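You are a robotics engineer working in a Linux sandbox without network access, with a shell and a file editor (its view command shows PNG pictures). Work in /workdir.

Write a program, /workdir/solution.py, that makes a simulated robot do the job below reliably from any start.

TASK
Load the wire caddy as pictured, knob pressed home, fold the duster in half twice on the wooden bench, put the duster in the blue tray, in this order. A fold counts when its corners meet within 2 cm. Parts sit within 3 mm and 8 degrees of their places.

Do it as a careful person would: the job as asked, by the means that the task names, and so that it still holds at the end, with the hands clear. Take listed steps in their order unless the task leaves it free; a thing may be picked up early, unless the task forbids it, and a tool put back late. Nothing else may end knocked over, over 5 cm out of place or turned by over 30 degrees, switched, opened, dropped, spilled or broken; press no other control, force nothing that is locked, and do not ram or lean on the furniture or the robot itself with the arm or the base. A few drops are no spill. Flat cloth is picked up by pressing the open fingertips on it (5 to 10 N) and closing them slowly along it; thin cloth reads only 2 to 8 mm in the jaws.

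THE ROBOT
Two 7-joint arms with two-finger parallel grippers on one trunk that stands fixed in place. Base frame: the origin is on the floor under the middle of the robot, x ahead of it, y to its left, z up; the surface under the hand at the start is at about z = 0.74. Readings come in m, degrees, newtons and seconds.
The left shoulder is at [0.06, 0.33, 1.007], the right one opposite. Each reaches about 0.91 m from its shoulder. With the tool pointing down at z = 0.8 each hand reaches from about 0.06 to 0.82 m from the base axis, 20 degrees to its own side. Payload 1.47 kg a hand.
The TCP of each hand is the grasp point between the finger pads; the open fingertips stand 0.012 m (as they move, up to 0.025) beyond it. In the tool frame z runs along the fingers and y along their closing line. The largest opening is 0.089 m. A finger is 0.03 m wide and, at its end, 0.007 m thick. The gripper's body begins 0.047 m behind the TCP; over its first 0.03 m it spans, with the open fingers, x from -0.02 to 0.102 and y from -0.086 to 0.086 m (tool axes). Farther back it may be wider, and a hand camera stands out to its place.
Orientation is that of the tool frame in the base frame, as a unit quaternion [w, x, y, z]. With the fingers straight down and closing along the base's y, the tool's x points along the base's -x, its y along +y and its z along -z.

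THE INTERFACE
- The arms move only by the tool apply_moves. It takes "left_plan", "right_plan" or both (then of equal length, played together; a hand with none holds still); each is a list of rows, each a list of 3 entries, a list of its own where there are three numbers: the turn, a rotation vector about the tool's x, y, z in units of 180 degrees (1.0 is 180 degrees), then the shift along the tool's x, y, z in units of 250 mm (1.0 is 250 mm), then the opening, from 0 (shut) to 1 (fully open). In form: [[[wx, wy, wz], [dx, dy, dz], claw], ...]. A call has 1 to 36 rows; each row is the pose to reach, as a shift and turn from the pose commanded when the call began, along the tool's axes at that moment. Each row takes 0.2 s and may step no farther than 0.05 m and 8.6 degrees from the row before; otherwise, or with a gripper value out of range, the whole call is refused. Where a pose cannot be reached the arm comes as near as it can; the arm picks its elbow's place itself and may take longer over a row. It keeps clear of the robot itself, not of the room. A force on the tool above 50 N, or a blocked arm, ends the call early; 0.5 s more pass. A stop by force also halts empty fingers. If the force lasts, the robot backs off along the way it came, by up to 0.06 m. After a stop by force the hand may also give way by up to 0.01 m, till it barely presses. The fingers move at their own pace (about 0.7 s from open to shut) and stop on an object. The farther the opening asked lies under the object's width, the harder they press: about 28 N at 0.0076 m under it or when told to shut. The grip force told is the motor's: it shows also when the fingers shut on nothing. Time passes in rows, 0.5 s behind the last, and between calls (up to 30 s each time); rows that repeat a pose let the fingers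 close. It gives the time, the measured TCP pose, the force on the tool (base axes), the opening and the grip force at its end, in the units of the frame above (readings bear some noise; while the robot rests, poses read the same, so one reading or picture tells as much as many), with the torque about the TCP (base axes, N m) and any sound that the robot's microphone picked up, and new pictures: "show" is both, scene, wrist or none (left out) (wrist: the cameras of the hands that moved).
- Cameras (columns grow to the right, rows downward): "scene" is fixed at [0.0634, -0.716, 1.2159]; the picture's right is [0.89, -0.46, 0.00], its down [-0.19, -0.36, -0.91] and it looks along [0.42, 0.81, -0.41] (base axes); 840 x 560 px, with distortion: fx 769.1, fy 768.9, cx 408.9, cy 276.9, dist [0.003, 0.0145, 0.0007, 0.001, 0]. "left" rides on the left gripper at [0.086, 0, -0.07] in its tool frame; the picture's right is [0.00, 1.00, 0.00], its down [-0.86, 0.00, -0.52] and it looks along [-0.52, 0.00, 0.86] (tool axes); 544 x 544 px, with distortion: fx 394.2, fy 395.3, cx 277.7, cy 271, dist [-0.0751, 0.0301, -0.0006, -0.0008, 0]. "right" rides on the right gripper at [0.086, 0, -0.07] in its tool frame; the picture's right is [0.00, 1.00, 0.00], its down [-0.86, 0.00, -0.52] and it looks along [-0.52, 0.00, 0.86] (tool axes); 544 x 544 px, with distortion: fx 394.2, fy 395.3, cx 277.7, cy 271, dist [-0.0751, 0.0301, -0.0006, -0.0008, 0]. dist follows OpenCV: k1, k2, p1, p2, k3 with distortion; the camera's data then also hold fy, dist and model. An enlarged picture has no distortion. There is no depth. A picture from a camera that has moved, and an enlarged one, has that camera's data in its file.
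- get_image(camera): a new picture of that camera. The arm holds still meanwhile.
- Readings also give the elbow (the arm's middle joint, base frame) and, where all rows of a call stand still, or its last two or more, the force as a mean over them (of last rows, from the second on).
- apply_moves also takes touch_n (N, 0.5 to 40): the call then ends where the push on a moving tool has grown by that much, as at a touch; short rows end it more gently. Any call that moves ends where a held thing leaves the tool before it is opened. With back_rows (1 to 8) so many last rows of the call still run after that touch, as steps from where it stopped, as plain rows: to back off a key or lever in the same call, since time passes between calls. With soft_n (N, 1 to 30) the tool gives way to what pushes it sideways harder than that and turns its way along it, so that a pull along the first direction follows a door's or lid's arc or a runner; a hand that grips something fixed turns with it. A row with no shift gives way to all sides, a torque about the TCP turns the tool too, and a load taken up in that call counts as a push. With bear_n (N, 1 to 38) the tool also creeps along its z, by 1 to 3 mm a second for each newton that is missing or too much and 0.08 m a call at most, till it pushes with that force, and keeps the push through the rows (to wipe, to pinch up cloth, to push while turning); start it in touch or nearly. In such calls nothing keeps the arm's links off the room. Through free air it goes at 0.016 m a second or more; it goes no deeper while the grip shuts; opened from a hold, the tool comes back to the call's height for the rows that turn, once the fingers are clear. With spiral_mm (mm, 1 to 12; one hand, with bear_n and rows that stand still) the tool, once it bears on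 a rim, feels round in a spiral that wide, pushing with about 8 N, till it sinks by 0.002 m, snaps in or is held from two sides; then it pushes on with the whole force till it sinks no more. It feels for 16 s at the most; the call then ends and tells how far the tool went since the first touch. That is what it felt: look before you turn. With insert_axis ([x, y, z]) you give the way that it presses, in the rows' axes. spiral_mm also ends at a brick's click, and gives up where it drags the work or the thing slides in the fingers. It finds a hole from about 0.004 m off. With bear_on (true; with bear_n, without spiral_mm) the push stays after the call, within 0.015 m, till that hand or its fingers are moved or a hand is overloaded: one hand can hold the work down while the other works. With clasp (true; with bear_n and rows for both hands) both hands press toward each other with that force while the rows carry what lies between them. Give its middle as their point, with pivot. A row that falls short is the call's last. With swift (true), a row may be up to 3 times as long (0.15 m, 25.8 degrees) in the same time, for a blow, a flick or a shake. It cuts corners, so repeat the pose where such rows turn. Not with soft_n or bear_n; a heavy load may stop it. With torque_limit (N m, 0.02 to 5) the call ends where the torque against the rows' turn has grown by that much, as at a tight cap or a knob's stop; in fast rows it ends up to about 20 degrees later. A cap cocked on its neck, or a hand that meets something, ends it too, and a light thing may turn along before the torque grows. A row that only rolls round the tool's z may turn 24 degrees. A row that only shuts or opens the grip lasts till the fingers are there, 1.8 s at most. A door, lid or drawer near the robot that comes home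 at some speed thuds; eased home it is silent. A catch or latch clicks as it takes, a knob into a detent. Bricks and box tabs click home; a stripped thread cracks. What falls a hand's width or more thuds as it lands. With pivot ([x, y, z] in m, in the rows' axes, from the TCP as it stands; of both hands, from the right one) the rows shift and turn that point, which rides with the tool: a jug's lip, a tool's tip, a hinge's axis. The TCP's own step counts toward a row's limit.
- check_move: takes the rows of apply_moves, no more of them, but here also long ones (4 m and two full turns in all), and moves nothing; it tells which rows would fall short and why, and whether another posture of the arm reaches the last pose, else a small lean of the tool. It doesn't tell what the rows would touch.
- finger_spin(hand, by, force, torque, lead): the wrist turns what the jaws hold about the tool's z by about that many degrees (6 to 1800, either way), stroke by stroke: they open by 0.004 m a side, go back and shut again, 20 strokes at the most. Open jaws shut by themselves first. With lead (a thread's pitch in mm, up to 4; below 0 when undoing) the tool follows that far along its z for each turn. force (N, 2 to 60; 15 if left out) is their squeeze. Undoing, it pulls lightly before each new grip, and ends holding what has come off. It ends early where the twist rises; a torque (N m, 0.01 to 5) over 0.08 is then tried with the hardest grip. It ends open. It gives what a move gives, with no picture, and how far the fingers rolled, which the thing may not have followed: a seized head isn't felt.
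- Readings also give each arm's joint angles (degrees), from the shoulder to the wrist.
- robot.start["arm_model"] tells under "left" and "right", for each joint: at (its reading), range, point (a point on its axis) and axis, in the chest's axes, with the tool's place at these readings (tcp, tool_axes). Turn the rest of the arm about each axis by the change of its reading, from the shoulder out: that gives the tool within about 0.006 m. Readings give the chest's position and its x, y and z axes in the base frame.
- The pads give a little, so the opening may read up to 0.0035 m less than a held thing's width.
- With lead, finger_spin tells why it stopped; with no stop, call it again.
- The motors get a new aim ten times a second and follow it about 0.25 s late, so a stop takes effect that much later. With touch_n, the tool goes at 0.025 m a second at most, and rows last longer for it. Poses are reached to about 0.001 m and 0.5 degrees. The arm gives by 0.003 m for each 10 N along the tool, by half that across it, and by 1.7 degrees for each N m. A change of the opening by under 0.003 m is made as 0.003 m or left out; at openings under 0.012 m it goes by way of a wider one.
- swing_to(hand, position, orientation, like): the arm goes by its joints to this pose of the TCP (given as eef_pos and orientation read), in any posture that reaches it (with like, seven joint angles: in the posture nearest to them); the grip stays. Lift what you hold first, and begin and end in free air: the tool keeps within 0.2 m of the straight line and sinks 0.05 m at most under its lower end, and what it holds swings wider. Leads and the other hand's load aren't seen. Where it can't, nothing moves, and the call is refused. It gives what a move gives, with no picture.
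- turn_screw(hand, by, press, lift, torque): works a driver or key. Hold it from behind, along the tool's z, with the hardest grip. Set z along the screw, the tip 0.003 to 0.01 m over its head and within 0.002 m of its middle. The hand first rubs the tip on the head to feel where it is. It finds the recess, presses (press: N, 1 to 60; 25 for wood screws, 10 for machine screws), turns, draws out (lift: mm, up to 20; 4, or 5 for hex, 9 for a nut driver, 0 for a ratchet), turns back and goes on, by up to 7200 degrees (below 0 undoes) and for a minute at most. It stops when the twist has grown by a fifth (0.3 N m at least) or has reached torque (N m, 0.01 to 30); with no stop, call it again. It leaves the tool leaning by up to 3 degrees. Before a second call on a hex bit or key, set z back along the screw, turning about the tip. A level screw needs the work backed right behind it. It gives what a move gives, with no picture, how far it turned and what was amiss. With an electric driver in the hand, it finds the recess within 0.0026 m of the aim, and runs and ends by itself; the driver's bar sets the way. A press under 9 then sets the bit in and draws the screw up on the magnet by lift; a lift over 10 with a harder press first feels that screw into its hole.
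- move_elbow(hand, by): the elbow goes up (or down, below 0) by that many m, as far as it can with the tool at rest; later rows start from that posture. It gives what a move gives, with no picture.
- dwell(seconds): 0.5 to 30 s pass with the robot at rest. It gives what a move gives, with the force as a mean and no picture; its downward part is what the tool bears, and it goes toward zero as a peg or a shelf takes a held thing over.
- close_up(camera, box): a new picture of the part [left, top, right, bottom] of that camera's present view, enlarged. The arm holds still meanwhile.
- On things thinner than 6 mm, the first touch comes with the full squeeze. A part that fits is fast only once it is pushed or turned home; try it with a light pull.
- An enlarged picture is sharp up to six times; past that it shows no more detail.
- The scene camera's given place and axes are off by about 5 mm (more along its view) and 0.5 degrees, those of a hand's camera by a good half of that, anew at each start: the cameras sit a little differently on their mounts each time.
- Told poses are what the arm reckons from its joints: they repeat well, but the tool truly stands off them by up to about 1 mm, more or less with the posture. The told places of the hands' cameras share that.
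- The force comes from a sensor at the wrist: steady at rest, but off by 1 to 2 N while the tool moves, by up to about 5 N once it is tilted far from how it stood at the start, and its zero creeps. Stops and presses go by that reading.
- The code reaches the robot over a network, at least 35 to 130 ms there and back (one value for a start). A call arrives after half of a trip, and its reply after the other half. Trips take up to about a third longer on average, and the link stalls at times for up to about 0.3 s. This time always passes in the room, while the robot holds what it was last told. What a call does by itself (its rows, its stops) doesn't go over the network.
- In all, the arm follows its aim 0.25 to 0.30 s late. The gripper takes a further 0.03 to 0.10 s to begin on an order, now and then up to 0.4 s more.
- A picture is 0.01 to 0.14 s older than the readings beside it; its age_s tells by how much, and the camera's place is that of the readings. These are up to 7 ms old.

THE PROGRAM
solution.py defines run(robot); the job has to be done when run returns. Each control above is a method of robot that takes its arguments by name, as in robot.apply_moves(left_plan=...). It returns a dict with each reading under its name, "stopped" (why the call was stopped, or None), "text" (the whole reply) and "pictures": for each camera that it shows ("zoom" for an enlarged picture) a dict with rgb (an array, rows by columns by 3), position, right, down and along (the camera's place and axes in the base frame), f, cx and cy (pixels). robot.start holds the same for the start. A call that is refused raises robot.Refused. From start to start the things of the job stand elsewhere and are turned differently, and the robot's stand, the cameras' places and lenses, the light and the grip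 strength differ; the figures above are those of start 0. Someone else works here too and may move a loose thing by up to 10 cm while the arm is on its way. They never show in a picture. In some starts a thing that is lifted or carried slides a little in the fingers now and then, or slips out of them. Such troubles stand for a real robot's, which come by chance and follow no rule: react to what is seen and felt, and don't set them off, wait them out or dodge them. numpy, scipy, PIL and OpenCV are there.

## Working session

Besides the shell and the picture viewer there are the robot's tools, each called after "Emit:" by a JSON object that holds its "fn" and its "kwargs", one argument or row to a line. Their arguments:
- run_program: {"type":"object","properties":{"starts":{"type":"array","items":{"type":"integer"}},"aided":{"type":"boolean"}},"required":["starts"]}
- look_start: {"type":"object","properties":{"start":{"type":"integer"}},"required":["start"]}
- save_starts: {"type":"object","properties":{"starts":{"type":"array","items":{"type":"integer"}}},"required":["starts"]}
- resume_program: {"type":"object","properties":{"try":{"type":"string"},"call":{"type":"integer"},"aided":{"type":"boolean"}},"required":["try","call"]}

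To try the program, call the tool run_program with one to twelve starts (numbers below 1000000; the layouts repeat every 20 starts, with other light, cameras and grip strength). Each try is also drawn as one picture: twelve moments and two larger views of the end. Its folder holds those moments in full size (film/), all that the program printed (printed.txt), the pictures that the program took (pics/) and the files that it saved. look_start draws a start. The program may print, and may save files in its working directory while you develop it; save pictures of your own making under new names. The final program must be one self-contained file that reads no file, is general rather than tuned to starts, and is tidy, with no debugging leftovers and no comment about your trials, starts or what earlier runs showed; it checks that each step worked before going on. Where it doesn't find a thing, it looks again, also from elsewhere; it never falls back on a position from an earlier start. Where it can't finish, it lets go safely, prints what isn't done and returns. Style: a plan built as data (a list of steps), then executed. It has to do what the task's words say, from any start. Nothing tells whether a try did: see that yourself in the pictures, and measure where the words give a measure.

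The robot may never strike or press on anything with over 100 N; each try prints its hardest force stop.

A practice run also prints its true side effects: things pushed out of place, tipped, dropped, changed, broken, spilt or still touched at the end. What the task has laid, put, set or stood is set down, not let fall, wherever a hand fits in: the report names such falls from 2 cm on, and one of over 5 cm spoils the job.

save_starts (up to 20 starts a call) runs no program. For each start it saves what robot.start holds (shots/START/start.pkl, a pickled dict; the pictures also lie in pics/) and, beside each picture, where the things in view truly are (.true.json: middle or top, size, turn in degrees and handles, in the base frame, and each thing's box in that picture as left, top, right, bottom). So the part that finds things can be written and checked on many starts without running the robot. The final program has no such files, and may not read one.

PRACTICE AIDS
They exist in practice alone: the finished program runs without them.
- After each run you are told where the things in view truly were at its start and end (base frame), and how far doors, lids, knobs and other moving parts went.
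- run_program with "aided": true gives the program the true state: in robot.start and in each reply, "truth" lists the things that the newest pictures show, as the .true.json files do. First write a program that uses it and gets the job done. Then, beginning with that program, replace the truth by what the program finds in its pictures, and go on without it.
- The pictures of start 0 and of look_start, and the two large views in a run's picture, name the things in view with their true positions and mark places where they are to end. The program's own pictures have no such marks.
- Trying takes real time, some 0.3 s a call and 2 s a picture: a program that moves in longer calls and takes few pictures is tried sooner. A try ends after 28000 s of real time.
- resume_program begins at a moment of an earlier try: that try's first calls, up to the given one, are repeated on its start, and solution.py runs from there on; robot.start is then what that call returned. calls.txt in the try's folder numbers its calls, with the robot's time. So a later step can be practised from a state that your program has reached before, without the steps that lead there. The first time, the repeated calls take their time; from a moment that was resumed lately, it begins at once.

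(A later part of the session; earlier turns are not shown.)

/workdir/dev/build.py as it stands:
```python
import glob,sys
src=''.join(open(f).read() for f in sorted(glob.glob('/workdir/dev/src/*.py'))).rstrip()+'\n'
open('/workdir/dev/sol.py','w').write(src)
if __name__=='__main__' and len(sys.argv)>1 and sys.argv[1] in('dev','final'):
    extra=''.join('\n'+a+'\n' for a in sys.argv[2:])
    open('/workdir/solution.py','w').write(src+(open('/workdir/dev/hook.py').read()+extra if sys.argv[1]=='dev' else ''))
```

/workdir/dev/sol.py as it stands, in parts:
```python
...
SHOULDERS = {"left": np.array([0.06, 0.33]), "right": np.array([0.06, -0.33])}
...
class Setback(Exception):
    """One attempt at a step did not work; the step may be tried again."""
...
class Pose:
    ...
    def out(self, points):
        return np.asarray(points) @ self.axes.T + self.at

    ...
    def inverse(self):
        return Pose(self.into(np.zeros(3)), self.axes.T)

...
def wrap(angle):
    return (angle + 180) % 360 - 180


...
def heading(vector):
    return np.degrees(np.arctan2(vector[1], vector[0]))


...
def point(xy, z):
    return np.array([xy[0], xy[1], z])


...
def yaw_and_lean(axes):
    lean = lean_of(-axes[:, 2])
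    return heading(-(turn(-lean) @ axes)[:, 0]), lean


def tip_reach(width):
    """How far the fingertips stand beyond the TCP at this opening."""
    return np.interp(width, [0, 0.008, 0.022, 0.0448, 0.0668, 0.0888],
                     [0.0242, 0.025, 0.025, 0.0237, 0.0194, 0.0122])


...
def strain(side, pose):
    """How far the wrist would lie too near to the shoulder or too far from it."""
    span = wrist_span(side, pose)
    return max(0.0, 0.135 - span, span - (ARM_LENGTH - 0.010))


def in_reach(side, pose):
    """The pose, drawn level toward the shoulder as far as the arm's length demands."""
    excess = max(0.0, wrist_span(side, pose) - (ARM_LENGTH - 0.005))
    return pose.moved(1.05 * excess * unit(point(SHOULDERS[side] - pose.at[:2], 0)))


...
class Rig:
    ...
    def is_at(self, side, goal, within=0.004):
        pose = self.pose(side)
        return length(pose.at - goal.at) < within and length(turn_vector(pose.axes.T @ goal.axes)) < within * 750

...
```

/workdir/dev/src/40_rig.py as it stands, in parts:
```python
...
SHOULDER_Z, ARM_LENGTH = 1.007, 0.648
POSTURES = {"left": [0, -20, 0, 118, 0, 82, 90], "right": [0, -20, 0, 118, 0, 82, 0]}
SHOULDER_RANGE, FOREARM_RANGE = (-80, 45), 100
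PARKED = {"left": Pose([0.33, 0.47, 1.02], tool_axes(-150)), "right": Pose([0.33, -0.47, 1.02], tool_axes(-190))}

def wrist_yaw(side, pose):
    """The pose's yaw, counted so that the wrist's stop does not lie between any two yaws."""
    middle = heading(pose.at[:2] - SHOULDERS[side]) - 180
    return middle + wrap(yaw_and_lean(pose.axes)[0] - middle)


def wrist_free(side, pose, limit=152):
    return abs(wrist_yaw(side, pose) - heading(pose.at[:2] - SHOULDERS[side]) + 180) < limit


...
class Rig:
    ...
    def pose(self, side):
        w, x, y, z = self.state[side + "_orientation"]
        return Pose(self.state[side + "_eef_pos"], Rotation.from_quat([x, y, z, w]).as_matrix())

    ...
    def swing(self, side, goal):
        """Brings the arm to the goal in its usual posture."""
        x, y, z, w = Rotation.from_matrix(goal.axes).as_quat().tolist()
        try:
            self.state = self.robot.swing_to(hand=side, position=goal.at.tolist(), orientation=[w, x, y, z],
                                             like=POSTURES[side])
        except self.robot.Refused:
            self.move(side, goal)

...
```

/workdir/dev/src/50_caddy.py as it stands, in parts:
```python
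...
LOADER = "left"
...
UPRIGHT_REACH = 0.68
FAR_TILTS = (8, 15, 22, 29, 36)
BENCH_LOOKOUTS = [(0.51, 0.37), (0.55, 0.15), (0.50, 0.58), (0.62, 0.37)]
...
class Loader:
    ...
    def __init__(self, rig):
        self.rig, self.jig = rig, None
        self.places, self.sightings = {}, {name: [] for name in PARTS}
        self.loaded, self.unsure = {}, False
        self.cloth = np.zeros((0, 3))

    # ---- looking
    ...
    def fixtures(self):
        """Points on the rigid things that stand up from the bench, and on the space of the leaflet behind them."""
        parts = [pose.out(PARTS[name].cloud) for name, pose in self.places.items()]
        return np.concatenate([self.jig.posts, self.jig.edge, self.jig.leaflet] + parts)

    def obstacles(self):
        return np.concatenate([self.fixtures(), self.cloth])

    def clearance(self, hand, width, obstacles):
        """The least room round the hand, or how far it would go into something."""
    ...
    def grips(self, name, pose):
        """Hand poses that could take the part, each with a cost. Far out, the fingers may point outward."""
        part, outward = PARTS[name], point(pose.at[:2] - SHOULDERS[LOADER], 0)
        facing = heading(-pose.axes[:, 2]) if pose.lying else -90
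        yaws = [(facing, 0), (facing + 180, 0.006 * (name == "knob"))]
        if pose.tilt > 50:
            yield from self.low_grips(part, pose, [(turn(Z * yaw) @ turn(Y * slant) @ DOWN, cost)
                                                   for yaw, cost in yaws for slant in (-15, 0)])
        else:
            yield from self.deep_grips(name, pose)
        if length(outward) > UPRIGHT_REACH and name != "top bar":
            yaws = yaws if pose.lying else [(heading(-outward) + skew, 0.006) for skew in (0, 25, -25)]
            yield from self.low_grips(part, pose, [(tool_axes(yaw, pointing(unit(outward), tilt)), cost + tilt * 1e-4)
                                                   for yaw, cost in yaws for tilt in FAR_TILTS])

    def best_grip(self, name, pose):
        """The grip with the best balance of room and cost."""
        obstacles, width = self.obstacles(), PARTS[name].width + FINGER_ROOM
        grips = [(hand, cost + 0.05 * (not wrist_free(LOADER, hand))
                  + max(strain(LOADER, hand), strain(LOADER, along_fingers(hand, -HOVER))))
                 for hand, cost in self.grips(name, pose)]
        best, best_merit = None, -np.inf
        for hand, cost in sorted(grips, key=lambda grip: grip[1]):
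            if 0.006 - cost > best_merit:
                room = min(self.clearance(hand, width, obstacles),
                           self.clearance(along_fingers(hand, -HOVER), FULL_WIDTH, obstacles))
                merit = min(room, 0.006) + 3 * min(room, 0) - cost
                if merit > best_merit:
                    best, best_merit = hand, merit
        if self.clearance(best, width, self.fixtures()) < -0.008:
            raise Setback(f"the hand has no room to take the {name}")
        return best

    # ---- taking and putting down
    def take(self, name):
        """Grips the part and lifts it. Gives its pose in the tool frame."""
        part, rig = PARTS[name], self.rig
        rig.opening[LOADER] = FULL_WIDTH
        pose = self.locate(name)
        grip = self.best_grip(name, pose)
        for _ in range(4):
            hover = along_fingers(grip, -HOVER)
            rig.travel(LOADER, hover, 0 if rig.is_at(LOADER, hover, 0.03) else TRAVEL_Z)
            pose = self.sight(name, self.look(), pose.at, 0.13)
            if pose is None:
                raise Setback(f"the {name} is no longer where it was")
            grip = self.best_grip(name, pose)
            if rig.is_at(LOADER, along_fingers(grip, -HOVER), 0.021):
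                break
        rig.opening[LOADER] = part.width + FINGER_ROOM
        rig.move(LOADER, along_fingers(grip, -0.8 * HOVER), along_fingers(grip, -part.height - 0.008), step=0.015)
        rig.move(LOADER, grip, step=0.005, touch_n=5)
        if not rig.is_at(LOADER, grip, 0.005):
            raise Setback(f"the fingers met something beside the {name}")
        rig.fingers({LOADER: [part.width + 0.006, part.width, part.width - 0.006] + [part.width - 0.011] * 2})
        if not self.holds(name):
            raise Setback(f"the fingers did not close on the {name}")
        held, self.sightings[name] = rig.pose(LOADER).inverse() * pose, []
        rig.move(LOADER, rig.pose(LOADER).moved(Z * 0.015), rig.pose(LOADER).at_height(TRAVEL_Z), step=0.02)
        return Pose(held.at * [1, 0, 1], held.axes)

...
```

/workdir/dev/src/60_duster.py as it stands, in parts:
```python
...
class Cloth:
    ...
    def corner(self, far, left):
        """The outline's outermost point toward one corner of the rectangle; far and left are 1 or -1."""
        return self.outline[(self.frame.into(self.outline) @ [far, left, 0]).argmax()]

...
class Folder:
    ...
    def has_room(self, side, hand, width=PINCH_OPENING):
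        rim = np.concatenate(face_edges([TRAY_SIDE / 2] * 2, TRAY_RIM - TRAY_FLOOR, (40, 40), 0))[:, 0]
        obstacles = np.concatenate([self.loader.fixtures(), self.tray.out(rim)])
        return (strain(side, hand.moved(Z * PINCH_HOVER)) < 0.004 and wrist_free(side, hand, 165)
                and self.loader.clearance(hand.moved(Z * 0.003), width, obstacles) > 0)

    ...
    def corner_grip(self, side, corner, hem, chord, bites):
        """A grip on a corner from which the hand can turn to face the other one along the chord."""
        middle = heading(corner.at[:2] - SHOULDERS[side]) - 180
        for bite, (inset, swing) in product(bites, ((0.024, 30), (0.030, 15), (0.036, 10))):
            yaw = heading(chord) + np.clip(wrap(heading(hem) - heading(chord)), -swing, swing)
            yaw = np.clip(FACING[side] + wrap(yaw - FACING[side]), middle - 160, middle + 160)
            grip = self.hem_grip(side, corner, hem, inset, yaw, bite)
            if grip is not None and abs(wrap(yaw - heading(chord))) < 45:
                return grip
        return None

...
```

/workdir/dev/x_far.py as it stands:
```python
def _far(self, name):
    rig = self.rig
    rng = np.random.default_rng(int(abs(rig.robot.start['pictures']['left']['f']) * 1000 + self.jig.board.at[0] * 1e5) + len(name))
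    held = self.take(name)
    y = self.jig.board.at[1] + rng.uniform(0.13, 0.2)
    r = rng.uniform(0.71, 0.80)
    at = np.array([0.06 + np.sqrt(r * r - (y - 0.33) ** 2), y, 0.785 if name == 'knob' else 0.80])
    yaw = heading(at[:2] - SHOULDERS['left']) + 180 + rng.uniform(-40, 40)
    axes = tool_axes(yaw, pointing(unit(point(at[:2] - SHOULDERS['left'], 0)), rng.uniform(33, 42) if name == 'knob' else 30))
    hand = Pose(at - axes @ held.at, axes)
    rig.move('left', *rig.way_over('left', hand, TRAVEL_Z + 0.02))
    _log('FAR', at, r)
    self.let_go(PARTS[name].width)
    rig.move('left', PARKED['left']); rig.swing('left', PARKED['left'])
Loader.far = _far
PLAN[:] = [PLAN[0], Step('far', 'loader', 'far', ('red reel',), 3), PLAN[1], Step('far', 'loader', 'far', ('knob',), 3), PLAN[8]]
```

```bash
cd /workdir/runs; grep -h "mv l <3[23][0-9]\.[0-9] 4[67][0-9]\.[0-9] 10[12]" 04[0-2]*/log.txt | grep -o "J[-0-9,]*" | sort | uniq -c | sort -rn | head -30; echo; grep -H "SWING l <3[23][0-9]\.[0-9] 4[67]" 03[6-9]*/log.txt 04[0-2]*/log.txt | cut -c1-140 | head; echo; grep -l "blocked" 03[6-9]*/log.txt 04[0-4]*/log.txt
```

```text
      6 J-15,-35,-9
      3 J20,-44,-35
      3 J15,-42,-32
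      2 J8,-40,-27
      2 J4,-38,-24
      2 J17,-43,-33
      2 J13,-41,-30
      2 J10,-40,-28
      2 J-25,-34,-1
      2 J-20,-34,-5
      2 J-14,-35,-10
      1 J9,-40,-28
      1 J9,-39,-28
      1 J7,-39,-26
      1 J6,-39,-25
      1 J3,-38,-23
      1 J23,-46,-37
      1 J23,-45,-37
      1 J22,-46,-36
      1 J22,-45,-36
      1 J21,-45,-35
      1 J19,-44,-35
      1 J18,-44,-34
      1 J18,-43,-34
      1 J17,-42,-33
      1 J15,-42,-31
      1 J12,-41,-30
      1 J0,-37,-21
      1 J-9,-36,-14
      1 J-82,-48,39

040_start269/log.txt: 318.2    SWING l <331.2 469.8 1021.0 y-150 l0.1,0.1> F[-0.3, 0.1, -0.2] w88.6 J50,-65,-47  
041_start284/log.txt: 265.9    SWING l <328.9 469.0 1017.9 y-150 l0.3,-0.3> F[-0.1, -0.2, -0.1] w88.8 J49,-66,-47  
041_start287/log.txt: 778.0    SWING l <331.1 470.1 1021.0 y-150 l-0.5,-0.3> F[-0.3, -0.1, -0.2] w88.9 J50,-66,-47  
042_start283/log.txt: 305.9    SWING l <330.1 469.3 1020.3 y-150 l0.1,-0.1> F[-0.8, 0.1, 0.3] w88.8 J50,-65,-47  

044_start334/log.txt
044_start335/log.txt
044_start336/log.txt
044_start337/log.txt
```

```bash
cd /workdir/dev; python3 - <<'E'
def sub(f,a,b,n=1):
    s=open('src/'+f).read(); assert s.count(a)>=1,(f,a); assert n!=1 or s.count(a)==1,(f,a,s.count(a)); open('src/'+f,'w').write(s.replace(a,b))
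f='40_rig.py'
sub(f,'''POSTURES = {"left": [0, -20, 0, 118, 0, 82, 90], "right": [0, -20, 0, 118, 0, 82, 0]}
''','')
sub(f,'''def wrist_yaw(side, pose):
    """The pose's yaw, counted so that the wrist's stop does not lie between any two yaws."""
    middle = heading(pose.at[:2] - SHOULDERS[side]) - 180
    return middle + wrap(yaw_and_lean(pose.axes)[0] - middle)


def wrist_free(side, pose, limit=152):
    return abs(wrist_yaw(side, pose) - heading(pose.at[:2] - SHOULDERS[side]) + 180) < limit
''','''def bearing(side, at):
    """The heading from the shoulder to a point."""
    return heading(at[:2] - SHOULDERS[side])


def wrist_roll(side, pose):
    """About how far the wrist is rolled from the middle of its range."""
    return wrap(yaw_and_lean(pose.axes)[0] - bearing(side, pose.at) + 180)


def wrist_yaw(side, pose):
    """The pose's yaw, counted so that the wrist's stop does not lie between any two yaws."""
    return bearing(side, pose.at) - 180 + wrist_roll(side, pose)


def usual_posture(side, pose):
    """Joint angles near those that reach the pose with the elbow up."""
    mirror = 1 if side == "left" else -1
    return [float(angle) for angle in (-mirror * bearing(side, pose.at), -20, 0, 118, 0, 82,
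                                       mirror * wrist_roll(side, pose))]
''')
sub(f,'like=POSTURES[side])','like=usual_posture(side, goal))')
sub('50_caddy.py','0.05 * (not wrist_free(LOADER, hand))','0.05 * (abs(wrist_roll(LOADER, hand)) > 152)')
sub('60_duster.py','wrist_free(side, hand, 165)','abs(wrist_roll(side, hand)) < 165')
sub('60_duster.py','middle = heading(corner.at[:2] - SHOULDERS[side]) - 180','middle = bearing(side, corner.at) - 180')
E
grep -n "wrist_free\|POSTURES" src/*.py hook.py; tac /workdir/runs/044_start337/log.txt | tac | grep -E "FAR|find (red|purple)|best_grip|!! |take |set_down|=== |stopped|OFF|SWING" | grep -v FAILED| cut -c1-190 | head -60
```

```text
   3.6    SWING r <535.0 -330.3 1128.1 y-180 l0.0,-23.0> F[0.0, 0.2, 0.1] w88.7 J20,-19,-16,117,-7,58  
   6.0    SWING l <510.3 384.7 1127.9 y-90 l23.2,-0.0> F[1.1, 0.0, -0.5] w88.7 J-12,-4,16,98,-21,88  
   6.0 === STEP find the caddy real 10
   8.8 find red V4 (457.5 479.7 762.9 h0.0 l0.6,0.3) err [-0.5  0.7 -0.1] tilt 0 r0.91
   8.8 find purple V4 (409.7 376.8 759.5 h1.2 l-1.4,0.5) err [-0.3 -0.2  0.5] tilt 0 r0.76
  14.1 === STEP far real 33
  14.1 best_grip red reel -> <457.5 479.7 778.1 y-60 l0.0,0.0>
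  16.7 find red V6 (457.6 479.3 763.8 h-0.0 l-0.2,-0.0) err [-0.4  0.3  0.8] tilt 0 r0.91
  16.7 best_grip red reel -> <457.6 479.3 779.1 y-60 l0.0,0.0>
  24.9 take red reel -> <-0.4 -0.0 16.0 y-60 l0.1,-0.2>
  29.6 FAR [0.8179, 0.5495, 0.8] 0.7891
  38.4    SWING l <330.5 470.2 1019.5 y-150 l-0.1,0.1> F[-0.4, 0.2, 0.5] w57.6 J50,-65,-47,134,-42,98  
  38.4 === STEP red reel at the red end real 76
  40.8 find red V7 None 
  40.8 find purple V7 (409.4 377.4 759.3 h1.8 l-1.5,0.4) err [-0.6  0.4  0.3] tilt 0 r0.75
  46.4 find red V8 None 
  48.8 find red V9 None 
  52.1 find red V10 None 
  54.5 find red V11 (868.5 541.0 752.0 h0.1 l0.7,-1.3) err [1.5 0.  0. ] tilt 180 r0.88
  54.5 best_grip red reel -> <865.0 540.1 770.6 y-165 l9.1,-34.8>
  58.4 find red V12 (866.9 540.7 753.1 h-0.0 l0.0,0.1) err [-0.1 -0.3  1.1] tilt 180 r0.89
  58.4 best_grip red reel -> <860.3 539.0 769.3 y-165 l9.1,-34.8>
  66.5 take red reel -> <-4.2 0.0 16.9 y-165 l0.3,-36.2>
  72.8    mv l <463.7 486.2 780.4 y-180 l0.0,-36.4> F[-0.1, -0.4, 0.8] w43.9 J67,-51,-111,144,-122,17 {'touch_n': 3} stopped in row 7 (left hand): the force on the tool changed by as much as
  76.2 set_down red reel -> None
  76.2 best_grip red reel -> <470.3 486.2 778.2 y-30 l0.0,0.0>
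  81.3 find red V13 (469.8 486.3 764.0 h-0.1 l-0.0,-0.1) err [-1.2  0.3  1. ] tilt 180 r0.91
  81.3 best_grip red reel -> <469.8 486.3 779.2 y-30 l0.0,0.0>
  89.0 take red reel -> <0.0 -0.0 15.7 y-30 l0.1,-0.3>
  98.5    mv l <594.6 462.0 791.8 y-90 l-0.1,-0.1> F[-0.1, 0.3, 0.7] w43.2 J21,36,-39,107,30,47 {'touch_n': 7} stopped in row 15 (left hand): the force on the tool changed by as much as was 
 103.3 === STEP far real 187
 103.3 best_grip knob -> <409.4 377.4 779.3 y-135 l0.0,0.0>
 105.9 find purple V16 (410.4 377.4 760.6 h1.6 l0.5,-0.0) err [0.4 0.4 1.6] tilt 0 r0.75
 105.9 best_grip knob -> <410.4 377.4 780.6 y-135 l0.0,0.0>
 113.6 take knob -> <-0.2 0.0 19.5 y-136 l0.3,0.1>
 116.8 FAR [0.7702, 0.5859, 0.785] 0.7549
 124.0    SWING l <330.2 469.6 1020.3 y-150 l0.0,-0.1> F[-0.1, -0.1, 0.4] w34.0 J50,-65,-47,135,-42,98  
 124.0 === STEP knob on the middle post real 218
 126.4 find purple V17 None 
 130.8 find purple V18 None 
 133.5 find purple V19 None 
 137.2 find purple V20 <783.0 604.8 750.1 y51 l-28.9,76.6> err [1.  0.8 0.1] tilt 90 r0.58
 137.2 best_grip knob -> <781.9 604.4 770.0 y-159 l5.3,-14.0>
 140.9 find purple V21 <782.7 604.9 750.4 y55 l35.8,-80.1> err [0.7 0.9 0.4] tilt 90 r0.68
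 140.9 best_grip knob -> <781.5 604.7 770.3 y-156 l5.3,-14.0>
 145.1    mv l <781.5 604.7 775.1 y-156 l4.9,-14.3> F[0.0, -0.1, 0.9] w33.7 J139,-78,-124,43,-60,61 {'touch_n': 5} stopped in row 6 (left hand): the force on the tool changed by as much as w
 149.4 take knob -> (-4.1 -0.0 23.5 h117.5 l0.6,72.6)
 157.2    mv l <470.4 505.0 779.1 y90 l-64.8,-0.1> F[-0.9, -2.0, 2.4] w19.3 J80,-97,-99,94,-33,89 {'touch_n': 3} stopped in row 7 (left hand): the force on the tool changed by as much as was
 159.8    mv l <470.4 520.7 787.0 y90 l-64.9,0.1> F[-1.3, -1.8, 1.4] w34.4 J81,-96,-98,90,-32,92  stopped in row 3 (left hand): the arm was blocked; the commanded pose is now the measured 
 159.8 set_down knob -> None
 159.8 best_grip knob -> <470.4 485.4 779.5 y-90 l0.0,0.0>
 160.9    mv l <469.7 518.4 815.1 y90 l-65.2,0.5> F[-1.3, -2.2, 1.6] w88.7 J81,-94,-96,92,-30,93  stopped in row 3 (left hand): the arm was blocked (forearm on something outside); the comm
 160.9 !! take SETBACK the left hand was stopped on its way (stopped in row 3 (left hand): the arm was blocked (forearm on something outside); the commanded pose is now the measured one)
 163.4    mv l <467.2 517.0 816.5 y89 l-65.8,1.7> F[-1.5, -1.5, 1.4] w88.7 J81,-94,-96,91,-30,94  stopped in row 2 (left hand): the arm was blocked; the commanded pose is now the measured 
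 168.9    SWING l <330.2 470.5 1020.2 y-150 l-0.1,0.1> F[0.1, 0.1, 0.4] w88.7 J50,-65,-47,134,-42,98  
 168.9 === STEP knob on the middle post real 292
 173.7 find purple V23 <470.4 497.1 759.9 y-180 l-0.7,-0.2> err [-0.6  2.1  0.9] tilt 180 r0.69
 173.7 best_grip knob -> <470.4 501.1 780.2 y-90 l0.0,0.0>
 179.3 find purple V24 None 
 179.3 !! take SETBACK the knob is no longer where it was
```

```bash
cd /workdir/dev; python3 build.py dev "$(cat x_far.py)"
```

```text
(no output)
```

Emit:
{"fn": "run_program", "kwargs": {
  "starts": [334,335,337,340,341,346],
  "aided": true
}}

```text
start 334: the program ran to its end; ended at 241 s after 129 calls; force stops 0; side effects: none; picture: runs/045_start334/film.png
truly, at the start (base frame, m): wire reel middle [0.458, 0.429, 0.763], turned -90.0 degrees; wire reel middle [0.458, 0.261, 0.763], turned -90.0 degrees; wire reel middle [0.524, 0.225, 0.763], turned 174.0 degrees; wire reel middle [0.458, 0.345, 0.763], turned -90.0 degrees; wire reel middle [0.36, 0.247, 0.763], turned -124.0 degrees; wire reel middle [0.379, 0.396, 0.763], turned 151.0 degrees; top bar middle [0.519, 0.367, 0.758], turned -90.0 degrees; knob middle [0.472, 0.505, 0.75], turned 12.0 degrees; duster middle [0.51, 0.051, 0.758], its own corners [[0.45, 0.065, 0.743], [0.492, -0.017, 0.743], [0.603, -0.031, 0.743], [0.531, 0.2, 0.746]], 44% lying open; wooden bench top [0.695, 0.065, 0.74], turned -90.0 degrees; wire caddy leaflet middle [0.763, 0.07, 0.873], turned -90.0 degrees; wire caddy board middle [0.49, 0.345, 0.748], turned -90.0 degrees; blue tray middle [0.422, -0.309, 0.752], turned -90.0 degrees; wire caddy middle [0.595, 0.345, 0.793], turned -90.0 degrees
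truly, at the end (base frame, m): wire reel middle [0.855, 0.519, 0.761], turned -3.0 degrees; wire reel middle [0.458, 0.261, 0.763], turned -90.0 degrees; wire reel middle [0.524, 0.225, 0.763], turned 174.0 degrees; wire reel middle [0.458, 0.345, 0.763], turned -90.0 degrees; wire reel middle [0.36, 0.247, 0.763], turned -124.0 degrees; wire reel middle [0.379, 0.396, 0.763], turned 151.0 degrees; top bar middle [0.519, 0.367, 0.758], turned -90.0 degrees; duster middle [0.51, 0.051, 0.758], its own corners [[0.45, 0.065, 0.743], [0.492, -0.017, 0.743], [0.603, -0.031, 0.743], [0.531, 0.2, 0.746]], 44% lying open; wooden bench top [0.695, 0.065, 0.74], turned -90.0 degrees; blue tray top [0.422, -0.309, 0.744], turned -90.0 degrees; yellow plug middle [0.805, 0.527, 0.746], turned -13.0 degrees; yellow plug middle [0.791, 0.526, 0.746], turned 178.0 degrees; blue plug middle [0.761, 0.526, 0.746], turned -179.0 degrees; yellow lead middle [0.808, 0.607, 0.743]; blue plug middle [0.719, 0.526, 0.746], turned -1.0 degrees; blue lead middle [0.74, 0.608, 0.743]
Stopped, because the fingers met something beside the red reel. Not done: red reel at the red end; far; knob on the middle post.

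start 335: the program ran to its end; ended at 334 s after 169 calls; force stops 0; side effects: none; picture: runs/045_start335/film.png
truly, at the start (base frame, m): wire reel middle [0.395, 0.406, 0.763], turned -33.0 degrees; wire reel middle [0.437, 0.177, 0.763], turned 165.0 degrees; wire reel middle [0.296, 0.385, 0.763], turned -137.0 degrees; wire reel middle [0.408, 0.295, 0.763], turned -90.0 degrees; wire reel middle [0.279, 0.177, 0.76], turned 52.0 degrees; wire reel middle [0.367, 0.148, 0.759], turned 96.0 degrees; top bar middle [0.47, 0.369, 0.758], turned 81.0 degrees; knob middle [0.352, 0.203, 0.759], turned 69.0 degrees; duster middle [0.46, 0.001, 0.758], its own corners [[0.4, 0.015, 0.743], [0.442, -0.067, 0.743], [0.554, -0.081, 0.743], [0.481, 0.15, 0.746]], 44% lying open; wooden bench top [0.645, 0.015, 0.74], turned -90.0 degrees; blue tray top [0.398, -0.336, 0.744], turned -82.0 degrees; red plug middle [0.519, 0.476, 0.746], turned -1.0 degrees; red plug middle [0.561, 0.476, 0.746], turned -179.0 degrees; red lead middle [0.54, 0.558, 0.743]; black plug middle [0.594, 0.476, 0.746], turned -1.0 degrees; wire caddy board middle [0.44, 0.295, 0.748], turned -90.0 degrees
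truly, at the end (base frame, m): wire reel middle [0.545, 0.361, 0.775], turned 114.0 degrees; wire reel middle [0.437, 0.177, 0.763], turned 165.0 degrees; wire reel middle [0.296, 0.385, 0.763], turned -137.0 degrees; wire reel middle [0.408, 0.295, 0.763], turned -90.0 degrees; wire reel middle [0.279, 0.177, 0.759], turned 52.0 degrees; wire reel middle [0.367, 0.148, 0.759], turned 96.0 degrees; top bar middle [0.472, 0.369, 0.758], turned 81.0 degrees; knob middle [0.498, 0.353, 0.761], turned 44.0 degrees; duster middle [0.46, 0.001, 0.758], its own corners [[0.4, 0.015, 0.743], [0.442, -0.067, 0.743], [0.554, -0.081, 0.743], [0.481, 0.15, 0.746]], 44% lying open; wooden bench top [0.645, 0.015, 0.74], turned -90.0 degrees; blue tray top [0.398, -0.336, 0.744], turned -82.0 degrees; wire caddy middle [0.545, 0.295, 0.793], turned -90.0 degrees; wire caddy board middle [0.44, 0.295, 0.748], turned -90.0 degrees; red plug middle [0.519, 0.476, 0.746], turned -1.0 degrees; red plug middle [0.561, 0.476, 0.746], turned -179.0 degrees; black plug middle [0.594, 0.476, 0.746], turned -1.0 degrees
Stopped, because the fingers met something beside the knob. Not done: knob on the middle post.

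start 337: the program ran to its end; ended at 230 s after 129 calls; force stops 0; side effects: none; picture: runs/045_start337/film.png
truly, at the start (base frame, m): wire reel middle [0.458, 0.479, 0.763], turned -90.0 degrees; wire reel middle [0.458, 0.311, 0.763], turned -90.0 degrees; wire reel middle [0.393, 0.492, 0.763], turned 8.0 degrees; wire reel middle [0.458, 0.395, 0.763], turned -90.0 degrees; wire reel middle [0.362, 0.276, 0.763], turned -57.0 degrees; wire reel middle [0.372, 0.422, 0.763], turned -177.0 degrees; top bar middle [0.519, 0.417, 0.758], turned -90.0 degrees; knob middle [0.41, 0.377, 0.759], turned -175.0 degrees; duster middle [0.51, 0.101, 0.758], its own corners [[0.45, 0.115, 0.743], [0.492, 0.033, 0.743], [0.603, 0.019, 0.743], [0.531, 0.25, 0.746]], 44% lying open; wooden bench top [0.695, 0.115, 0.74], turned -90.0 degrees; blue tray top [0.445, -0.254, 0.744], turned -90.0 degrees; wire caddy board middle [0.49, 0.395, 0.748], turned -90.0 degrees; red plug middle [0.569, 0.576, 0.746], turned -1.0 degrees; wire caddy leaflet middle [0.772, 0.147, 0.873], turned -89.0 degrees; blue tray middle [0.445, -0.254, 0.752], turned -90.0 degrees; wire caddy middle [0.595, 0.395, 0.793], turned -90.0 degrees
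truly, at the end (base frame, m): wire reel middle [0.885, 0.497, 0.761], turned -13.0 degrees; wire reel middle [0.458, 0.311, 0.763], turned -90.0 degrees; wire reel middle [0.458, 0.395, 0.763], turned -90.0 degrees; top bar middle [0.519, 0.417, 0.758], turned -90.0 degrees; duster middle [0.51, 0.101, 0.758], its own corners [[0.45, 0.115, 0.743], [0.492, 0.033, 0.743], [0.603, 0.019, 0.743], [0.531, 0.25, 0.746]], 44% lying open; wooden bench top [0.695, 0.115, 0.74], turned -90.0 degrees; blue tray top [0.445, -0.254, 0.744], turned -90.0 degrees; yellow plug middle [0.841, 0.58, 0.746], turned -175.0 degrees; yellow plug middle [0.794, 0.576, 0.746], turned 0.0 degrees; blue plug middle [0.761, 0.576, 0.746], turned -179.0 degrees; blue plug middle [0.719, 0.576, 0.746], turned -1.0 degrees; black plug middle [0.686, 0.576, 0.746], turned -179.0 degrees; yellow lead middle [0.815, 0.66, 0.743]; blue lead middle [0.74, 0.658, 0.743]; black plug middle [0.644, 0.576, 0.746], turned -1.0 degrees; orange t-shirt middle [0.978, 0.314, 0.772], its own corners (two of the hem, then the upper outer ends) [[0.899, 0.31, 0.741], [0.971, 0.318, 0.741], [1.027, 0.216, 0.741], [0.923, 0.391, 0.741]], the middle of its top edge [1.062, 0.291, 0.745], 21% lying open
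Stopped, because the fingers met something beside the red reel. Not done: red reel at the red end; far; knob on the middle post.

start 340: the program ran to its end; ended at 224 s after 113 calls; force stops 0; side effects: none; picture: runs/045_start340/film.png
truly, at the start (base frame, m): wire reel middle [0.408, 0.529, 0.763], turned -90.0 degrees; wire reel middle [0.424, 0.344, 0.763], turned -171.0 degrees; wire reel middle [0.281, 0.517, 0.76], turned -162.0 degrees; wire reel middle [0.398, 0.469, 0.763], turned -6.0 degrees; wire reel middle [0.321, 0.338, 0.763], turned 103.0 degrees; wire reel middle [0.328, 0.445, 0.763], turned -90.0 degrees; top bar middle [0.469, 0.467, 0.758], turned -90.0 degrees; knob middle [0.355, 0.397, 0.759], turned -98.0 degrees; duster middle [0.46, 0.151, 0.758], its own corners [[0.4, 0.165, 0.743], [0.442, 0.083, 0.743], [0.553, 0.069, 0.743], [0.481, 0.3, 0.746]], 44% lying open; wooden bench top [0.645, 0.165, 0.74], turned -90.0 degrees; blue tray top [0.39, -0.197, 0.744], turned -88.0 degrees; wire caddy board middle [0.44, 0.445, 0.748], turned -90.0 degrees; wire caddy leaflet middle [0.725, 0.152, 0.873], turned -89.0 degrees; blue tray middle [0.39, -0.197, 0.752], turned -88.0 degrees; wire caddy middle [0.545, 0.445, 0.793], turned -90.0 degrees; red plug middle [0.519, 0.626, 0.746], turned -1.0 degrees
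truly, at the end (base frame, m): wire reel middle [0.545, 0.512, 0.775], turned -57.0 degrees; wire reel middle [0.424, 0.344, 0.763], turned -171.0 degrees; wire reel middle [0.28, 0.517, 0.76], turned -162.0 degrees; wire reel middle [0.398, 0.469, 0.763], turned -6.0 degrees; wire reel middle [0.321, 0.338, 0.763], turned 103.0 degrees; wire reel middle [0.328, 0.445, 0.763], turned -90.0 degrees; top bar middle [0.469, 0.467, 0.758], turned -90.0 degrees; knob middle [0.545, 0.446, 0.835], turned -166.0 degrees; duster middle [0.46, 0.151, 0.758], its own corners [[0.4, 0.165, 0.743], [0.442, 0.083, 0.743], [0.553, 0.069, 0.743], [0.481, 0.3, 0.746]], 44% lying open; wooden bench top [0.645, 0.165, 0.74], turned -90.0 degrees; blue tray top [0.39, -0.197, 0.744], turned -88.0 degrees; wire caddy middle [0.544, 0.446, 0.793], turned -90.0 degrees; wire caddy board middle [0.44, 0.445, 0.748], turned -90.0 degrees; red plug middle [0.561, 0.626, 0.746], turned -179.0 degrees; blue plug middle [0.711, 0.626, 0.746], turned -179.0 degrees; red lead middle [0.54, 0.708, 0.743]
The caddy is loaded, and the duster lies folded in the tray.

start 341: the program ran to its end; ended at 318 s after 164 calls; force stops 0; side effects: none; picture: runs/045_start341/film.png
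truly, at the start (base frame, m): wire reel middle [0.408, 0.429, 0.763], turned -90.0 degrees; wire reel middle [0.449, 0.491, 0.759], turned -2.0 degrees; wire reel middle [0.279, 0.463, 0.759], turned -16.0 degrees; wire reel middle [0.408, 0.345, 0.763], turned -90.0 degrees; wire reel middle [0.373, 0.247, 0.763], turned 178.0 degrees; wire reel middle [0.299, 0.364, 0.763], turned 95.0 degrees; top bar middle [0.469, 0.367, 0.758], turned -90.0 degrees; knob middle [0.365, 0.489, 0.75], turned 2.0 degrees; duster middle [0.46, 0.051, 0.758], its own corners [[0.4, 0.065, 0.743], [0.442, -0.017, 0.743], [0.553, -0.031, 0.743], [0.481, 0.2, 0.746]], 44% lying open; wooden bench top [0.645, 0.065, 0.74], turned -90.0 degrees; blue tray top [0.398, -0.299, 0.744], turned -88.0 degrees; wire caddy leaflet middle [0.707, 0.031, 0.873], turned -90.0 degrees; red plug middle [0.519, 0.526, 0.746], turned -1.0 degrees; red plug middle [0.561, 0.526, 0.746], turned -179.0 degrees; wire caddy board middle [0.44, 0.345, 0.748], turned -90.0 degrees; red lead middle [0.54, 0.608, 0.743]
truly, at the end (base frame, m): wire reel middle [0.545, 0.412, 0.775], turned 36.0 degrees; wire reel middle [0.449, 0.491, 0.759], turned -2.0 degrees; wire reel middle [0.279, 0.463, 0.759], turned -16.0 degrees; wire reel middle [0.408, 0.345, 0.763], turned -90.0 degrees; wire reel middle [0.373, 0.247, 0.763], turned 178.0 degrees; wire reel middle [0.299, 0.364, 0.763], turned 95.0 degrees; top bar middle [0.469, 0.367, 0.758], turned -90.0 degrees; knob middle [0.764, 0.519, 0.75], turned 121.0 degrees; duster middle [0.46, 0.051, 0.758], its own corners [[0.4, 0.065, 0.743], [0.442, -0.017, 0.743], [0.553, -0.031, 0.743], [0.481, 0.2, 0.746]], 44% lying open; wooden bench top [0.645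, 0.065, 0.74], turned -90.0 degrees; blue tray top [0.398, -0.299, 0.744], turned -88.0 degrees; yellow plug middle [0.744, 0.528, 0.746], turned -28.0 degrees; yellow plug middle [0.787, 0.526, 0.746], turned -179.0 degrees; blue plug middle [0.711, 0.526, 0.746], turned -179.0 degrees; blue plug middle [0.669, 0.526, 0.746], turned -1.0 degrees; yellow lead middle [0.765, 0.609, 0.743]
Stopped, because the fingers met something beside the knob. Not done: knob on the middle post.

start 346: the program ran to its end; ended at 376 s after 187 calls; force stops 0; side effects: none; picture: runs/045_start346/film.png
truly, at the start (base frame, m): wire reel middle [0.408, 0.529, 0.763], turned -90.0 degrees; wire reel middle [0.432, 0.345, 0.763], turned -145.0 degrees; wire reel middle [0.343, 0.588, 0.76], turned -42.0 degrees; wire reel middle [0.408, 0.445, 0.763], turned -90.0 degrees; wire reel middle [0.299, 0.357, 0.763], turned 57.0 degrees; wire reel middle [0.317, 0.469, 0.763], turned -100.0 degrees; top bar middle [0.469, 0.467, 0.758], turned -90.0 degrees; knob middle [0.522, 0.316, 0.759], turned 46.0 degrees; duster middle [0.46, 0.151, 0.758], its own corners [[0.4, 0.165, 0.743], [0.442, 0.083, 0.743], [0.553, 0.069, 0.743], [0.481, 0.3, 0.746]], 44% lying open; wooden bench top [0.645, 0.165, 0.74], turned -90.0 degrees; blue tray top [0.383, -0.193, 0.744], turned -92.0 degrees; wire caddy leaflet middle [0.716, 0.169, 0.873], turned -93.0 degrees; wire caddy board middle [0.44, 0.445, 0.748], turned -90.0 degrees; wire caddy middle [0.545, 0.445, 0.793], turned -90.0 degrees; blue tray middle [0.383, -0.193, 0.752], turned -92.0 degrees; red plug middle [0.519, 0.626, 0.746], turned -1.0 degrees
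truly, at the end (base frame, m): wire reel middle [0.545, 0.512, 0.775], turned 178.0 degrees; wire reel middle [0.432, 0.345, 0.763], turned -145.0 degrees; wire reel middle [0.343, 0.588, 0.76], turned -42.0 degrees; wire reel middle [0.405, 0.445, 0.763], turned -90.0 degrees; wire reel middle [0.299, 0.357, 0.763], turned 57.0 degrees; wire reel middle [0.317, 0.469, 0.763], turned -100.0 degrees; top bar middle [0.476, 0.467, 0.758], turned -84.0 degrees; knob middle [0.765, 0.614, 0.75], turned 174.0 degrees; duster middle [0.46, 0.151, 0.758], its own corners [[0.4, 0.165, 0.743], [0.442, 0.083, 0.743], [0.553, 0.069, 0.743], [0.481, 0.3, 0.746]], 44% lying open; wooden bench top [0.645, 0.165, 0.74], turned -90.0 degrees; blue tray top [0.383, -0.193, 0.744], turned -92.0 degrees; wire caddy board middle [0.44, 0.445, 0.748], turned -90.0 degrees; wire caddy middle [0.545, 0.446, 0.793], turned -90.0 degrees; red plug middle [0.519, 0.626, 0.746], turned -1.0 degrees; red plug middle [0.561, 0.626, 0.746], turned -179.0 degrees; black plug middle [0.594, 0.626, 0.746], turned -1.0 degrees
Stopped, because the fingers met something beside the knob. Not done: knob on the middle post.
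```

```bash
cd /workdir/dev; for s in 334 335 337 341 346; do echo "#### $s"; grep -B7 -m2 "!! take" /workdir/runs/045_start$s/log.txt | grep -v FAILED| cut -c1-215 ; done
```

```text
#### 334
  58.6 best_grip red reel -> <850.0 523.4 778.3 y-92 l5.0,-21.4>
  62.8    mv l <830.8 518.2 830.2 y-92 l5.0,-21.8> F[0.4, -0.8, 0.1] w88.8 J-19,63,12,50,-14,45  
  62.8 find red V12 (856.1 518.7 761.2 h-1.0 l89.7,-1.6) err [-0.9  0.7  0.2] tilt 90 r0.84
  62.8 best_grip red reel -> <849.9 521.2 777.5 y-91 l5.1,-21.4>
  64.9    mv l <837.4 518.1 806.8 y-91 l4.8,-21.1> F[0.2, -1.2, 0.4] w58.0 J-18,69,11,43,-13,46  
  66.8    mv l <843.7 518.8 779.9 y-91 l5.2,-21.6> F[0.8, -1.8, 2.4] w58.0 J-17,74,11,37,-13,46 {'touch_n': 5} 
  66.8      OFF left <849.9 521.2 777.5 y-91 l5.1,-21.4> [-17.5 74.7 11.1 37.5 -13.4 46.4 80] 
  66.8 !! take SETBACK the fingers met something beside the red reel
--
  90.0 best_grip red reel -> <849.0 520.6 777.3 y-92 l5.1,-21.4>
  93.9    mv l <829.7 515.3 829.6 y-92 l4.8,-21.7> F[0.0, -0.9, 1.2] w88.8 J-7,62,-12,51,15,44  
  93.9 find red V19 (855.0 519.4 760.9 h-1.3 l89.7,-2.0) err [-1.   1.4 -0.1] tilt 90 r0.84
  93.9 best_grip red reel -> <848.7 521.9 777.2 y-91 l5.1,-21.4>
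  96.2    mv l <836.3 519.1 804.6 y-91 l5.3,-21.3> F[0.4, -1.0, 0.1] w58.0 J-8,68,-13,44,15,45  
  98.1    mv l <843.0 519.5 779.6 y-91 l5.1,-21.4> F[0.9, -2.3, 2.1] w58.0 J-9,74,-12,37,15,46 {'touch_n': 5} 
  98.1      OFF left <848.7 521.9 777.2 y-91 l5.1,-21.4> [-9.1 74.8 -12.8 37.3 15.2 46.8 70.3] 
  98.1 !! take SETBACK the fingers met something beside the red reel
#### 335
 218.2 find purple V30 <499.8 352.8 761.3 y-176 l65.3,61.6> err [ 1.8 -0.2  0.3] tilt 90 r0.46
 218.2 best_grip knob -> <495.9 357.0 782.5 y-47 l-10.9,-10.3>
 222.1    mv l <485.6 367.8 834.9 y-47 l-10.8,-10.2> F[0.1, -0.2, 0.2] w88.4 J-73,1,64,143,23,29  
 222.1 find purple V31 <498.1 354.6 761.4 y-96 l64.5,61.2> err [0.1 1.6 0.4] tilt 90 r0.62
 222.1 best_grip knob -> <488.8 364.3 780.6 y-46 l-10.9,-10.3>
 224.7    mv l <484.0 368.7 805.1 y-46 l-10.8,-10.4> F[-0.2, -0.2, 0.0] w34.4 J-68,9,59,145,12,21  
 226.3    mv l <486.8 366.8 793.0 y-46 l-10.8,-10.4> F[0.1, -0.4, 0.8] w34.4 J-64,12,54,145,7,19 {'touch_n': 5} stopped in row 5 (left hand): the force on the tool changed by as much as was asked; the c
 226.3 !! take SETBACK the fingers met something beside the knob
--
 234.5 find purple V33 <500.5 354.2 761.6 y-98 l61.6,55.0> err [2.5 1.2 0.6] tilt 90 r0.45
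 234.5 best_grip knob -> <496.7 358.5 782.8 y-48 l-11.2,-10.0>
 241.7    mv l <486.9 370.2 837.3 y-48 l-11.3,-9.8> F[0.0, 0.1, 0.2] w88.8 J-64,1,55,142,23,30  
 241.7 find purple V34 <497.9 355.0 762.6 y-95 l64.1,61.9> err [-0.1  2.   1.6] tilt 90 r0.61
 241.7 best_grip knob -> <496.7 356.4 784.9 y-46 l-10.8,-10.4>
 244.3    mv l <492.1 360.4 808.6 y-46 l-10.8,-10.3> F[0.4, -0.4, 0.2] w33.7 J-60,8,52,143,13,22  
 245.9    mv l <494.3 358.3 793.2 y-46 l-10.4,-10.3> F[-2.0, -0.2, 1.5] w33.7 J-58,12,50,143,6,19 {'touch_n': 5} stopped in row 5 (left hand): the force on the tool changed by as much as was asked; the c
 245.9 !! take SETBACK the fingers met something beside the knob
#### 337
  54.2 best_grip red reel -> <877.6 496.8 779.2 y-104 l5.6,-28.5>
  58.1    mv l <850.2 492.4 826.8 y-104 l5.9,-28.2> F[0.1, -0.5, -0.2] w88.7 J-18,62,12,56,-17,34  
  58.1 find red V12 (881.8 491.9 762.2 h-13.3 l-87.4,20.8) err [-0.2 -0.1  1.2] tilt 90 r0.81
  58.1 best_grip red reel -> <875.1 498.0 778.8 y-103 l5.6,-28.5>
  60.0    mv l <861.2 495.1 807.7 y-104 l5.2,-28.5> F[0.3, -0.1, 0.3] w58.0 J-17,68,13,48,-16,35  
  62.0    mv l <869.5 497.1 779.2 y-103 l5.8,-28.7> F[0.1, -0.4, 0.4] w58.0 J-16,75,12,40,-15,36 {'touch_n': 5} 
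  62.0      OFF left <875.1 498.0 778.8 y-103 l5.6,-28.5> [-16.5 75.4 12.2 40.1 -15.8 36.1 70.9] 
  62.0 !! take SETBACK the fingers met something beside the red reel
--
  88.0    mv l <851.1 495.6 826.0 y-104 l5.7,-28.3> F[-0.1, -0.4, 0.3] w88.7 J-5,62,-11,55,16,34  
  88.0      OFF left <851.3 491.9 827.2 y-104 l5.6,-28.5> [-5.5 62.8 -11.8 55.5 16.3 34.1 56.1] 
  88.0 find red V19 (881.9 492.0 761.8 h-13.3 l-87.4,20.7) err [-0.1 -0.   0.8] tilt 90 r0.81
  88.0 best_grip red reel -> <876.4 494.6 778.3 y-103 l4.3,-21.6>
  90.0    mv l <849.0 487.9 808.6 y-103 l4.4,-21.9> F[0.3, -0.5, 0.3] w58.0 J-6,70,-12,41,14,47  
  90.0      OFF left <864.6 492.3 808.0 y-103 l4.3,-21.6> [-6.4 70.4 -12.7 41.1 14.8 47.1 60.1] 
  92.0    mv l <850.1 488.9 791.5 y-103 l4.0,-21.8> F[0.0, 0.0, 1.8] w58.0 J-7,73,-12,38,15,47 {'touch_n': 5} stopped in row 7 (left hand): the force on the tool changed by as much as was asked; the c
  92.0 !! take SETBACK the fingers met something beside the red reel
#### 341
 148.8 find purple V20 <763.8 518.8 750.2 y60 l-41.3,69.5> err [-0.2 -0.2  0.2] tilt 90 r0.56
 148.8 best_grip knob -> <764.5 520.1 770.1 y-149 l2.1,-7.7>
 153.4    mv l <758.6 516.1 825.7 y-149 l2.1,-8.1> F[0.2, -0.2, 0.6] w88.5 J-27,57,23,59,-22,58  
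 153.4 find purple V21 (764.9 518.6 751.5 h-58.7 l45.8,-77.1) err [ 0.9 -0.4  1.5] tilt 90 r0.63
 153.4 best_grip knob -> <765.7 519.9 771.4 y-149 l2.1,-7.7>
 156.3    mv l <761.6 519.5 795.3 y-149 l1.9,-7.4> F[0.2, -0.2, 0.7] w34.5 J-27,60,22,57,-23,57  
 158.3    mv l <765.5 519.1 779.3 y-149 l2.0,-7.6> F[0.1, -0.6, 1.2] w34.5 J-26,63,22,55,-23,56 {'touch_n': 5} stopped in row 5 (left hand): the force on the tool changed by as much as was asked; the c
 158.3 !! take SETBACK the fingers met something beside the knob
--
 178.2 find purple V26 <763.9 519.0 750.4 y58 l-38.0,71.1> err [-0.1  0.   0.4] tilt 90 r0.56
 178.2 best_grip knob -> <764.7 520.2 770.3 y-152 l2.1,-7.7>
 182.3    mv l <756.8 518.3 823.9 y-152 l2.1,-7.5> F[0.0, -0.4, 0.3] w88.8 J-11,55,-6,60,6,57  
 182.3 find purple V27 (764.7 518.6 751.3 h-58.3 l45.7,-76.9) err [ 0.7 -0.4  1.3] tilt 90 r0.65
 182.3 best_grip knob -> <765.5 519.9 771.2 y-149 l2.1,-7.7>
 184.4    mv l <762.2 519.3 796.5 y-149 l2.3,-7.8> F[0.2, -0.9, 0.5] w33.9 J-11,58,-6,58,6,55  
 186.5    mv l <765.6 519.9 779.2 y-149 l2.3,-7.8> F[0.3, -0.8, 1.7] w33.9 J-11,61,-6,56,6,54 {'touch_n': 5} stopped in row 6 (left hand): the force on the tool changed by as much as was asked; the c
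 186.5 !! take SETBACK the fingers met something beside the knob
#### 346
  61.6 best_grip red reel -> <796.2 646.1 777.5 y-132 l8.6,-20.2>
  65.7    mv l <778.0 637.8 828.0 y-132 l8.7,-20.1> F[0.1, 0.1, -0.6] w88.8 J-26,59,5,57,-7,41  
  65.7 find red V13 (799.6 646.6 759.7 h0.3 l-5.9,17.3) err [0.6 0.6 1.7] tilt 19 r0.81
  65.7 best_grip red reel -> <794.2 646.1 776.5 y-132 l11.4,-26.7>
  67.8    mv l <779.5 640.1 804.8 y-132 l11.3,-26.9> F[0.0, 0.0, -0.4] w58.0 J-28,57,7,68,-10,25  
  70.0    mv l <794.5 646.4 777.0 y-132 l11.8,-26.6> F[-0.5, 0.0, -0.3] w58.0 J-27,64,6,59,-10,26 {'touch_n': 5} 
  72.0    fg l <794.4 646.3 776.8 y-132 l11.8,-26.6> F[-0.3, -0.3, -0.4] w48.4 J-27,64,6,59,-10,26  
  72.0 !! take SETBACK the fingers did not close on the red reel
--
 177.7 find purple V24 <769.5 617.2 750.0 y174 l-88.8,9.2> err [ 4.5  3.2 -0. ] tilt 90 r0.55
 177.7 best_grip knob -> <765.8 608.1 771.3 y84 l3.0,-7.4>
 182.7    mv l <757.8 603.9 824.3 y84 l3.0,-7.1> F[-0.1, -0.4, -0.3] w88.8 J-30,69,26,36,-26,69  
 182.7 find purple V25 (765.4 613.8 750.9 h-6.1 l88.9,-9.5) err [ 0.4 -0.2  0.9] tilt 90 r0.71
 182.7 best_grip knob -> <760.8 619.6 773.1 y84 l5.6,-13.9>
 185.3    mv l <755.2 617.5 797.6 y84 l5.7,-14.0> F[0.0, 0.1, 0.2] w33.6 J-37,61,26,59,-29,49  
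 187.3    mv l <761.2 619.0 781.6 y84 l5.9,-14.2> F[0.2, -0.7, 1.9] w33.6 J-35,65,26,56,-29,48 {'touch_n': 5} stopped in row 6 (left hand): the force on the tool changed by as much as was asked; the c
 187.3 !! take SETBACK the fingers met something beside the knob
```

```bash
cd /workdir/dev; python3 - <<'E'
def sub(f,a,b,n=1):
    s=open('src/'+f).read(); assert s.count(a)>=1,(f,a); assert n!=1 or s.count(a)==1,(f,a,s.count(a)); open('src/'+f,'w').write(s.replace(a,b))
f='50_caddy.py'
sub(f,'''        self.cloth = np.zeros((0, 3))
''','''        self.cloth, self.bumps = np.zeros((0, 3)), []
''')
sub(f,'''    def obstacles(self):
        return np.concatenate([self.fixtures(), self.cloth])
''','''    def obstacles(self):
        """The fixtures, the duster, and the places where a fingertip has met something unseen."""
        return np.concatenate([self.fixtures(), self.cloth] + self.bumps)
''')
sub(f,'''        yaws = [(facing, 0), (facing + 180, 0.006 * (name == "knob"))]
''','''        yaws = [(facing + skew, cost) for skew, cost in (KNOB_YAWS if name == "knob" else REEL_YAWS).items()]
''')
sub(f,'''FAR_TILTS =''','''REEL_YAWS, KNOB_YAWS = {0: 0, 180: 0}, {0: 0, 180: 0.006, 90: 0.009, -90: 0.009}
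FAR_TILTS =''')
sub(f,'''        if self.clearance(best, width, self.fixtures()) < -0.008:
            raise Setback(f"the hand has no room to take the {name}")
        return best
''','''        if self.clearance(best, width, self.fixtures()) < -0.008 or strain(LOADER, best) > 0.015:
            raise Setback(f"the hand cannot get at the {name}")
        return in_reach(LOADER, best)
''')
sub(f,'''        if not rig.is_at(LOADER, grip, 0.005):
            raise Setback(f"the fingers met something beside the {name}")
''','''        if not rig.is_at(LOADER, grip, 0.005):
            self.bumps.append(rig.pose(LOADER).out([[0, way * (rig.opening[LOADER] / 2 + 0.005), tip_reach(part.width)]
                                                    for way in (1, -1)]))
            raise Setback(f"the fingers met something beside the {name}")
''')
sub(f,'''        held, self.sightings[name] = rig.pose(LOADER).inverse() * pose, []
''','''        held, self.sightings[name], self.bumps = rig.pose(LOADER).inverse() * pose, [], []
''')
E
python3 build.py dev "$(cat x_far.py)"
```

```text
(no output)
```

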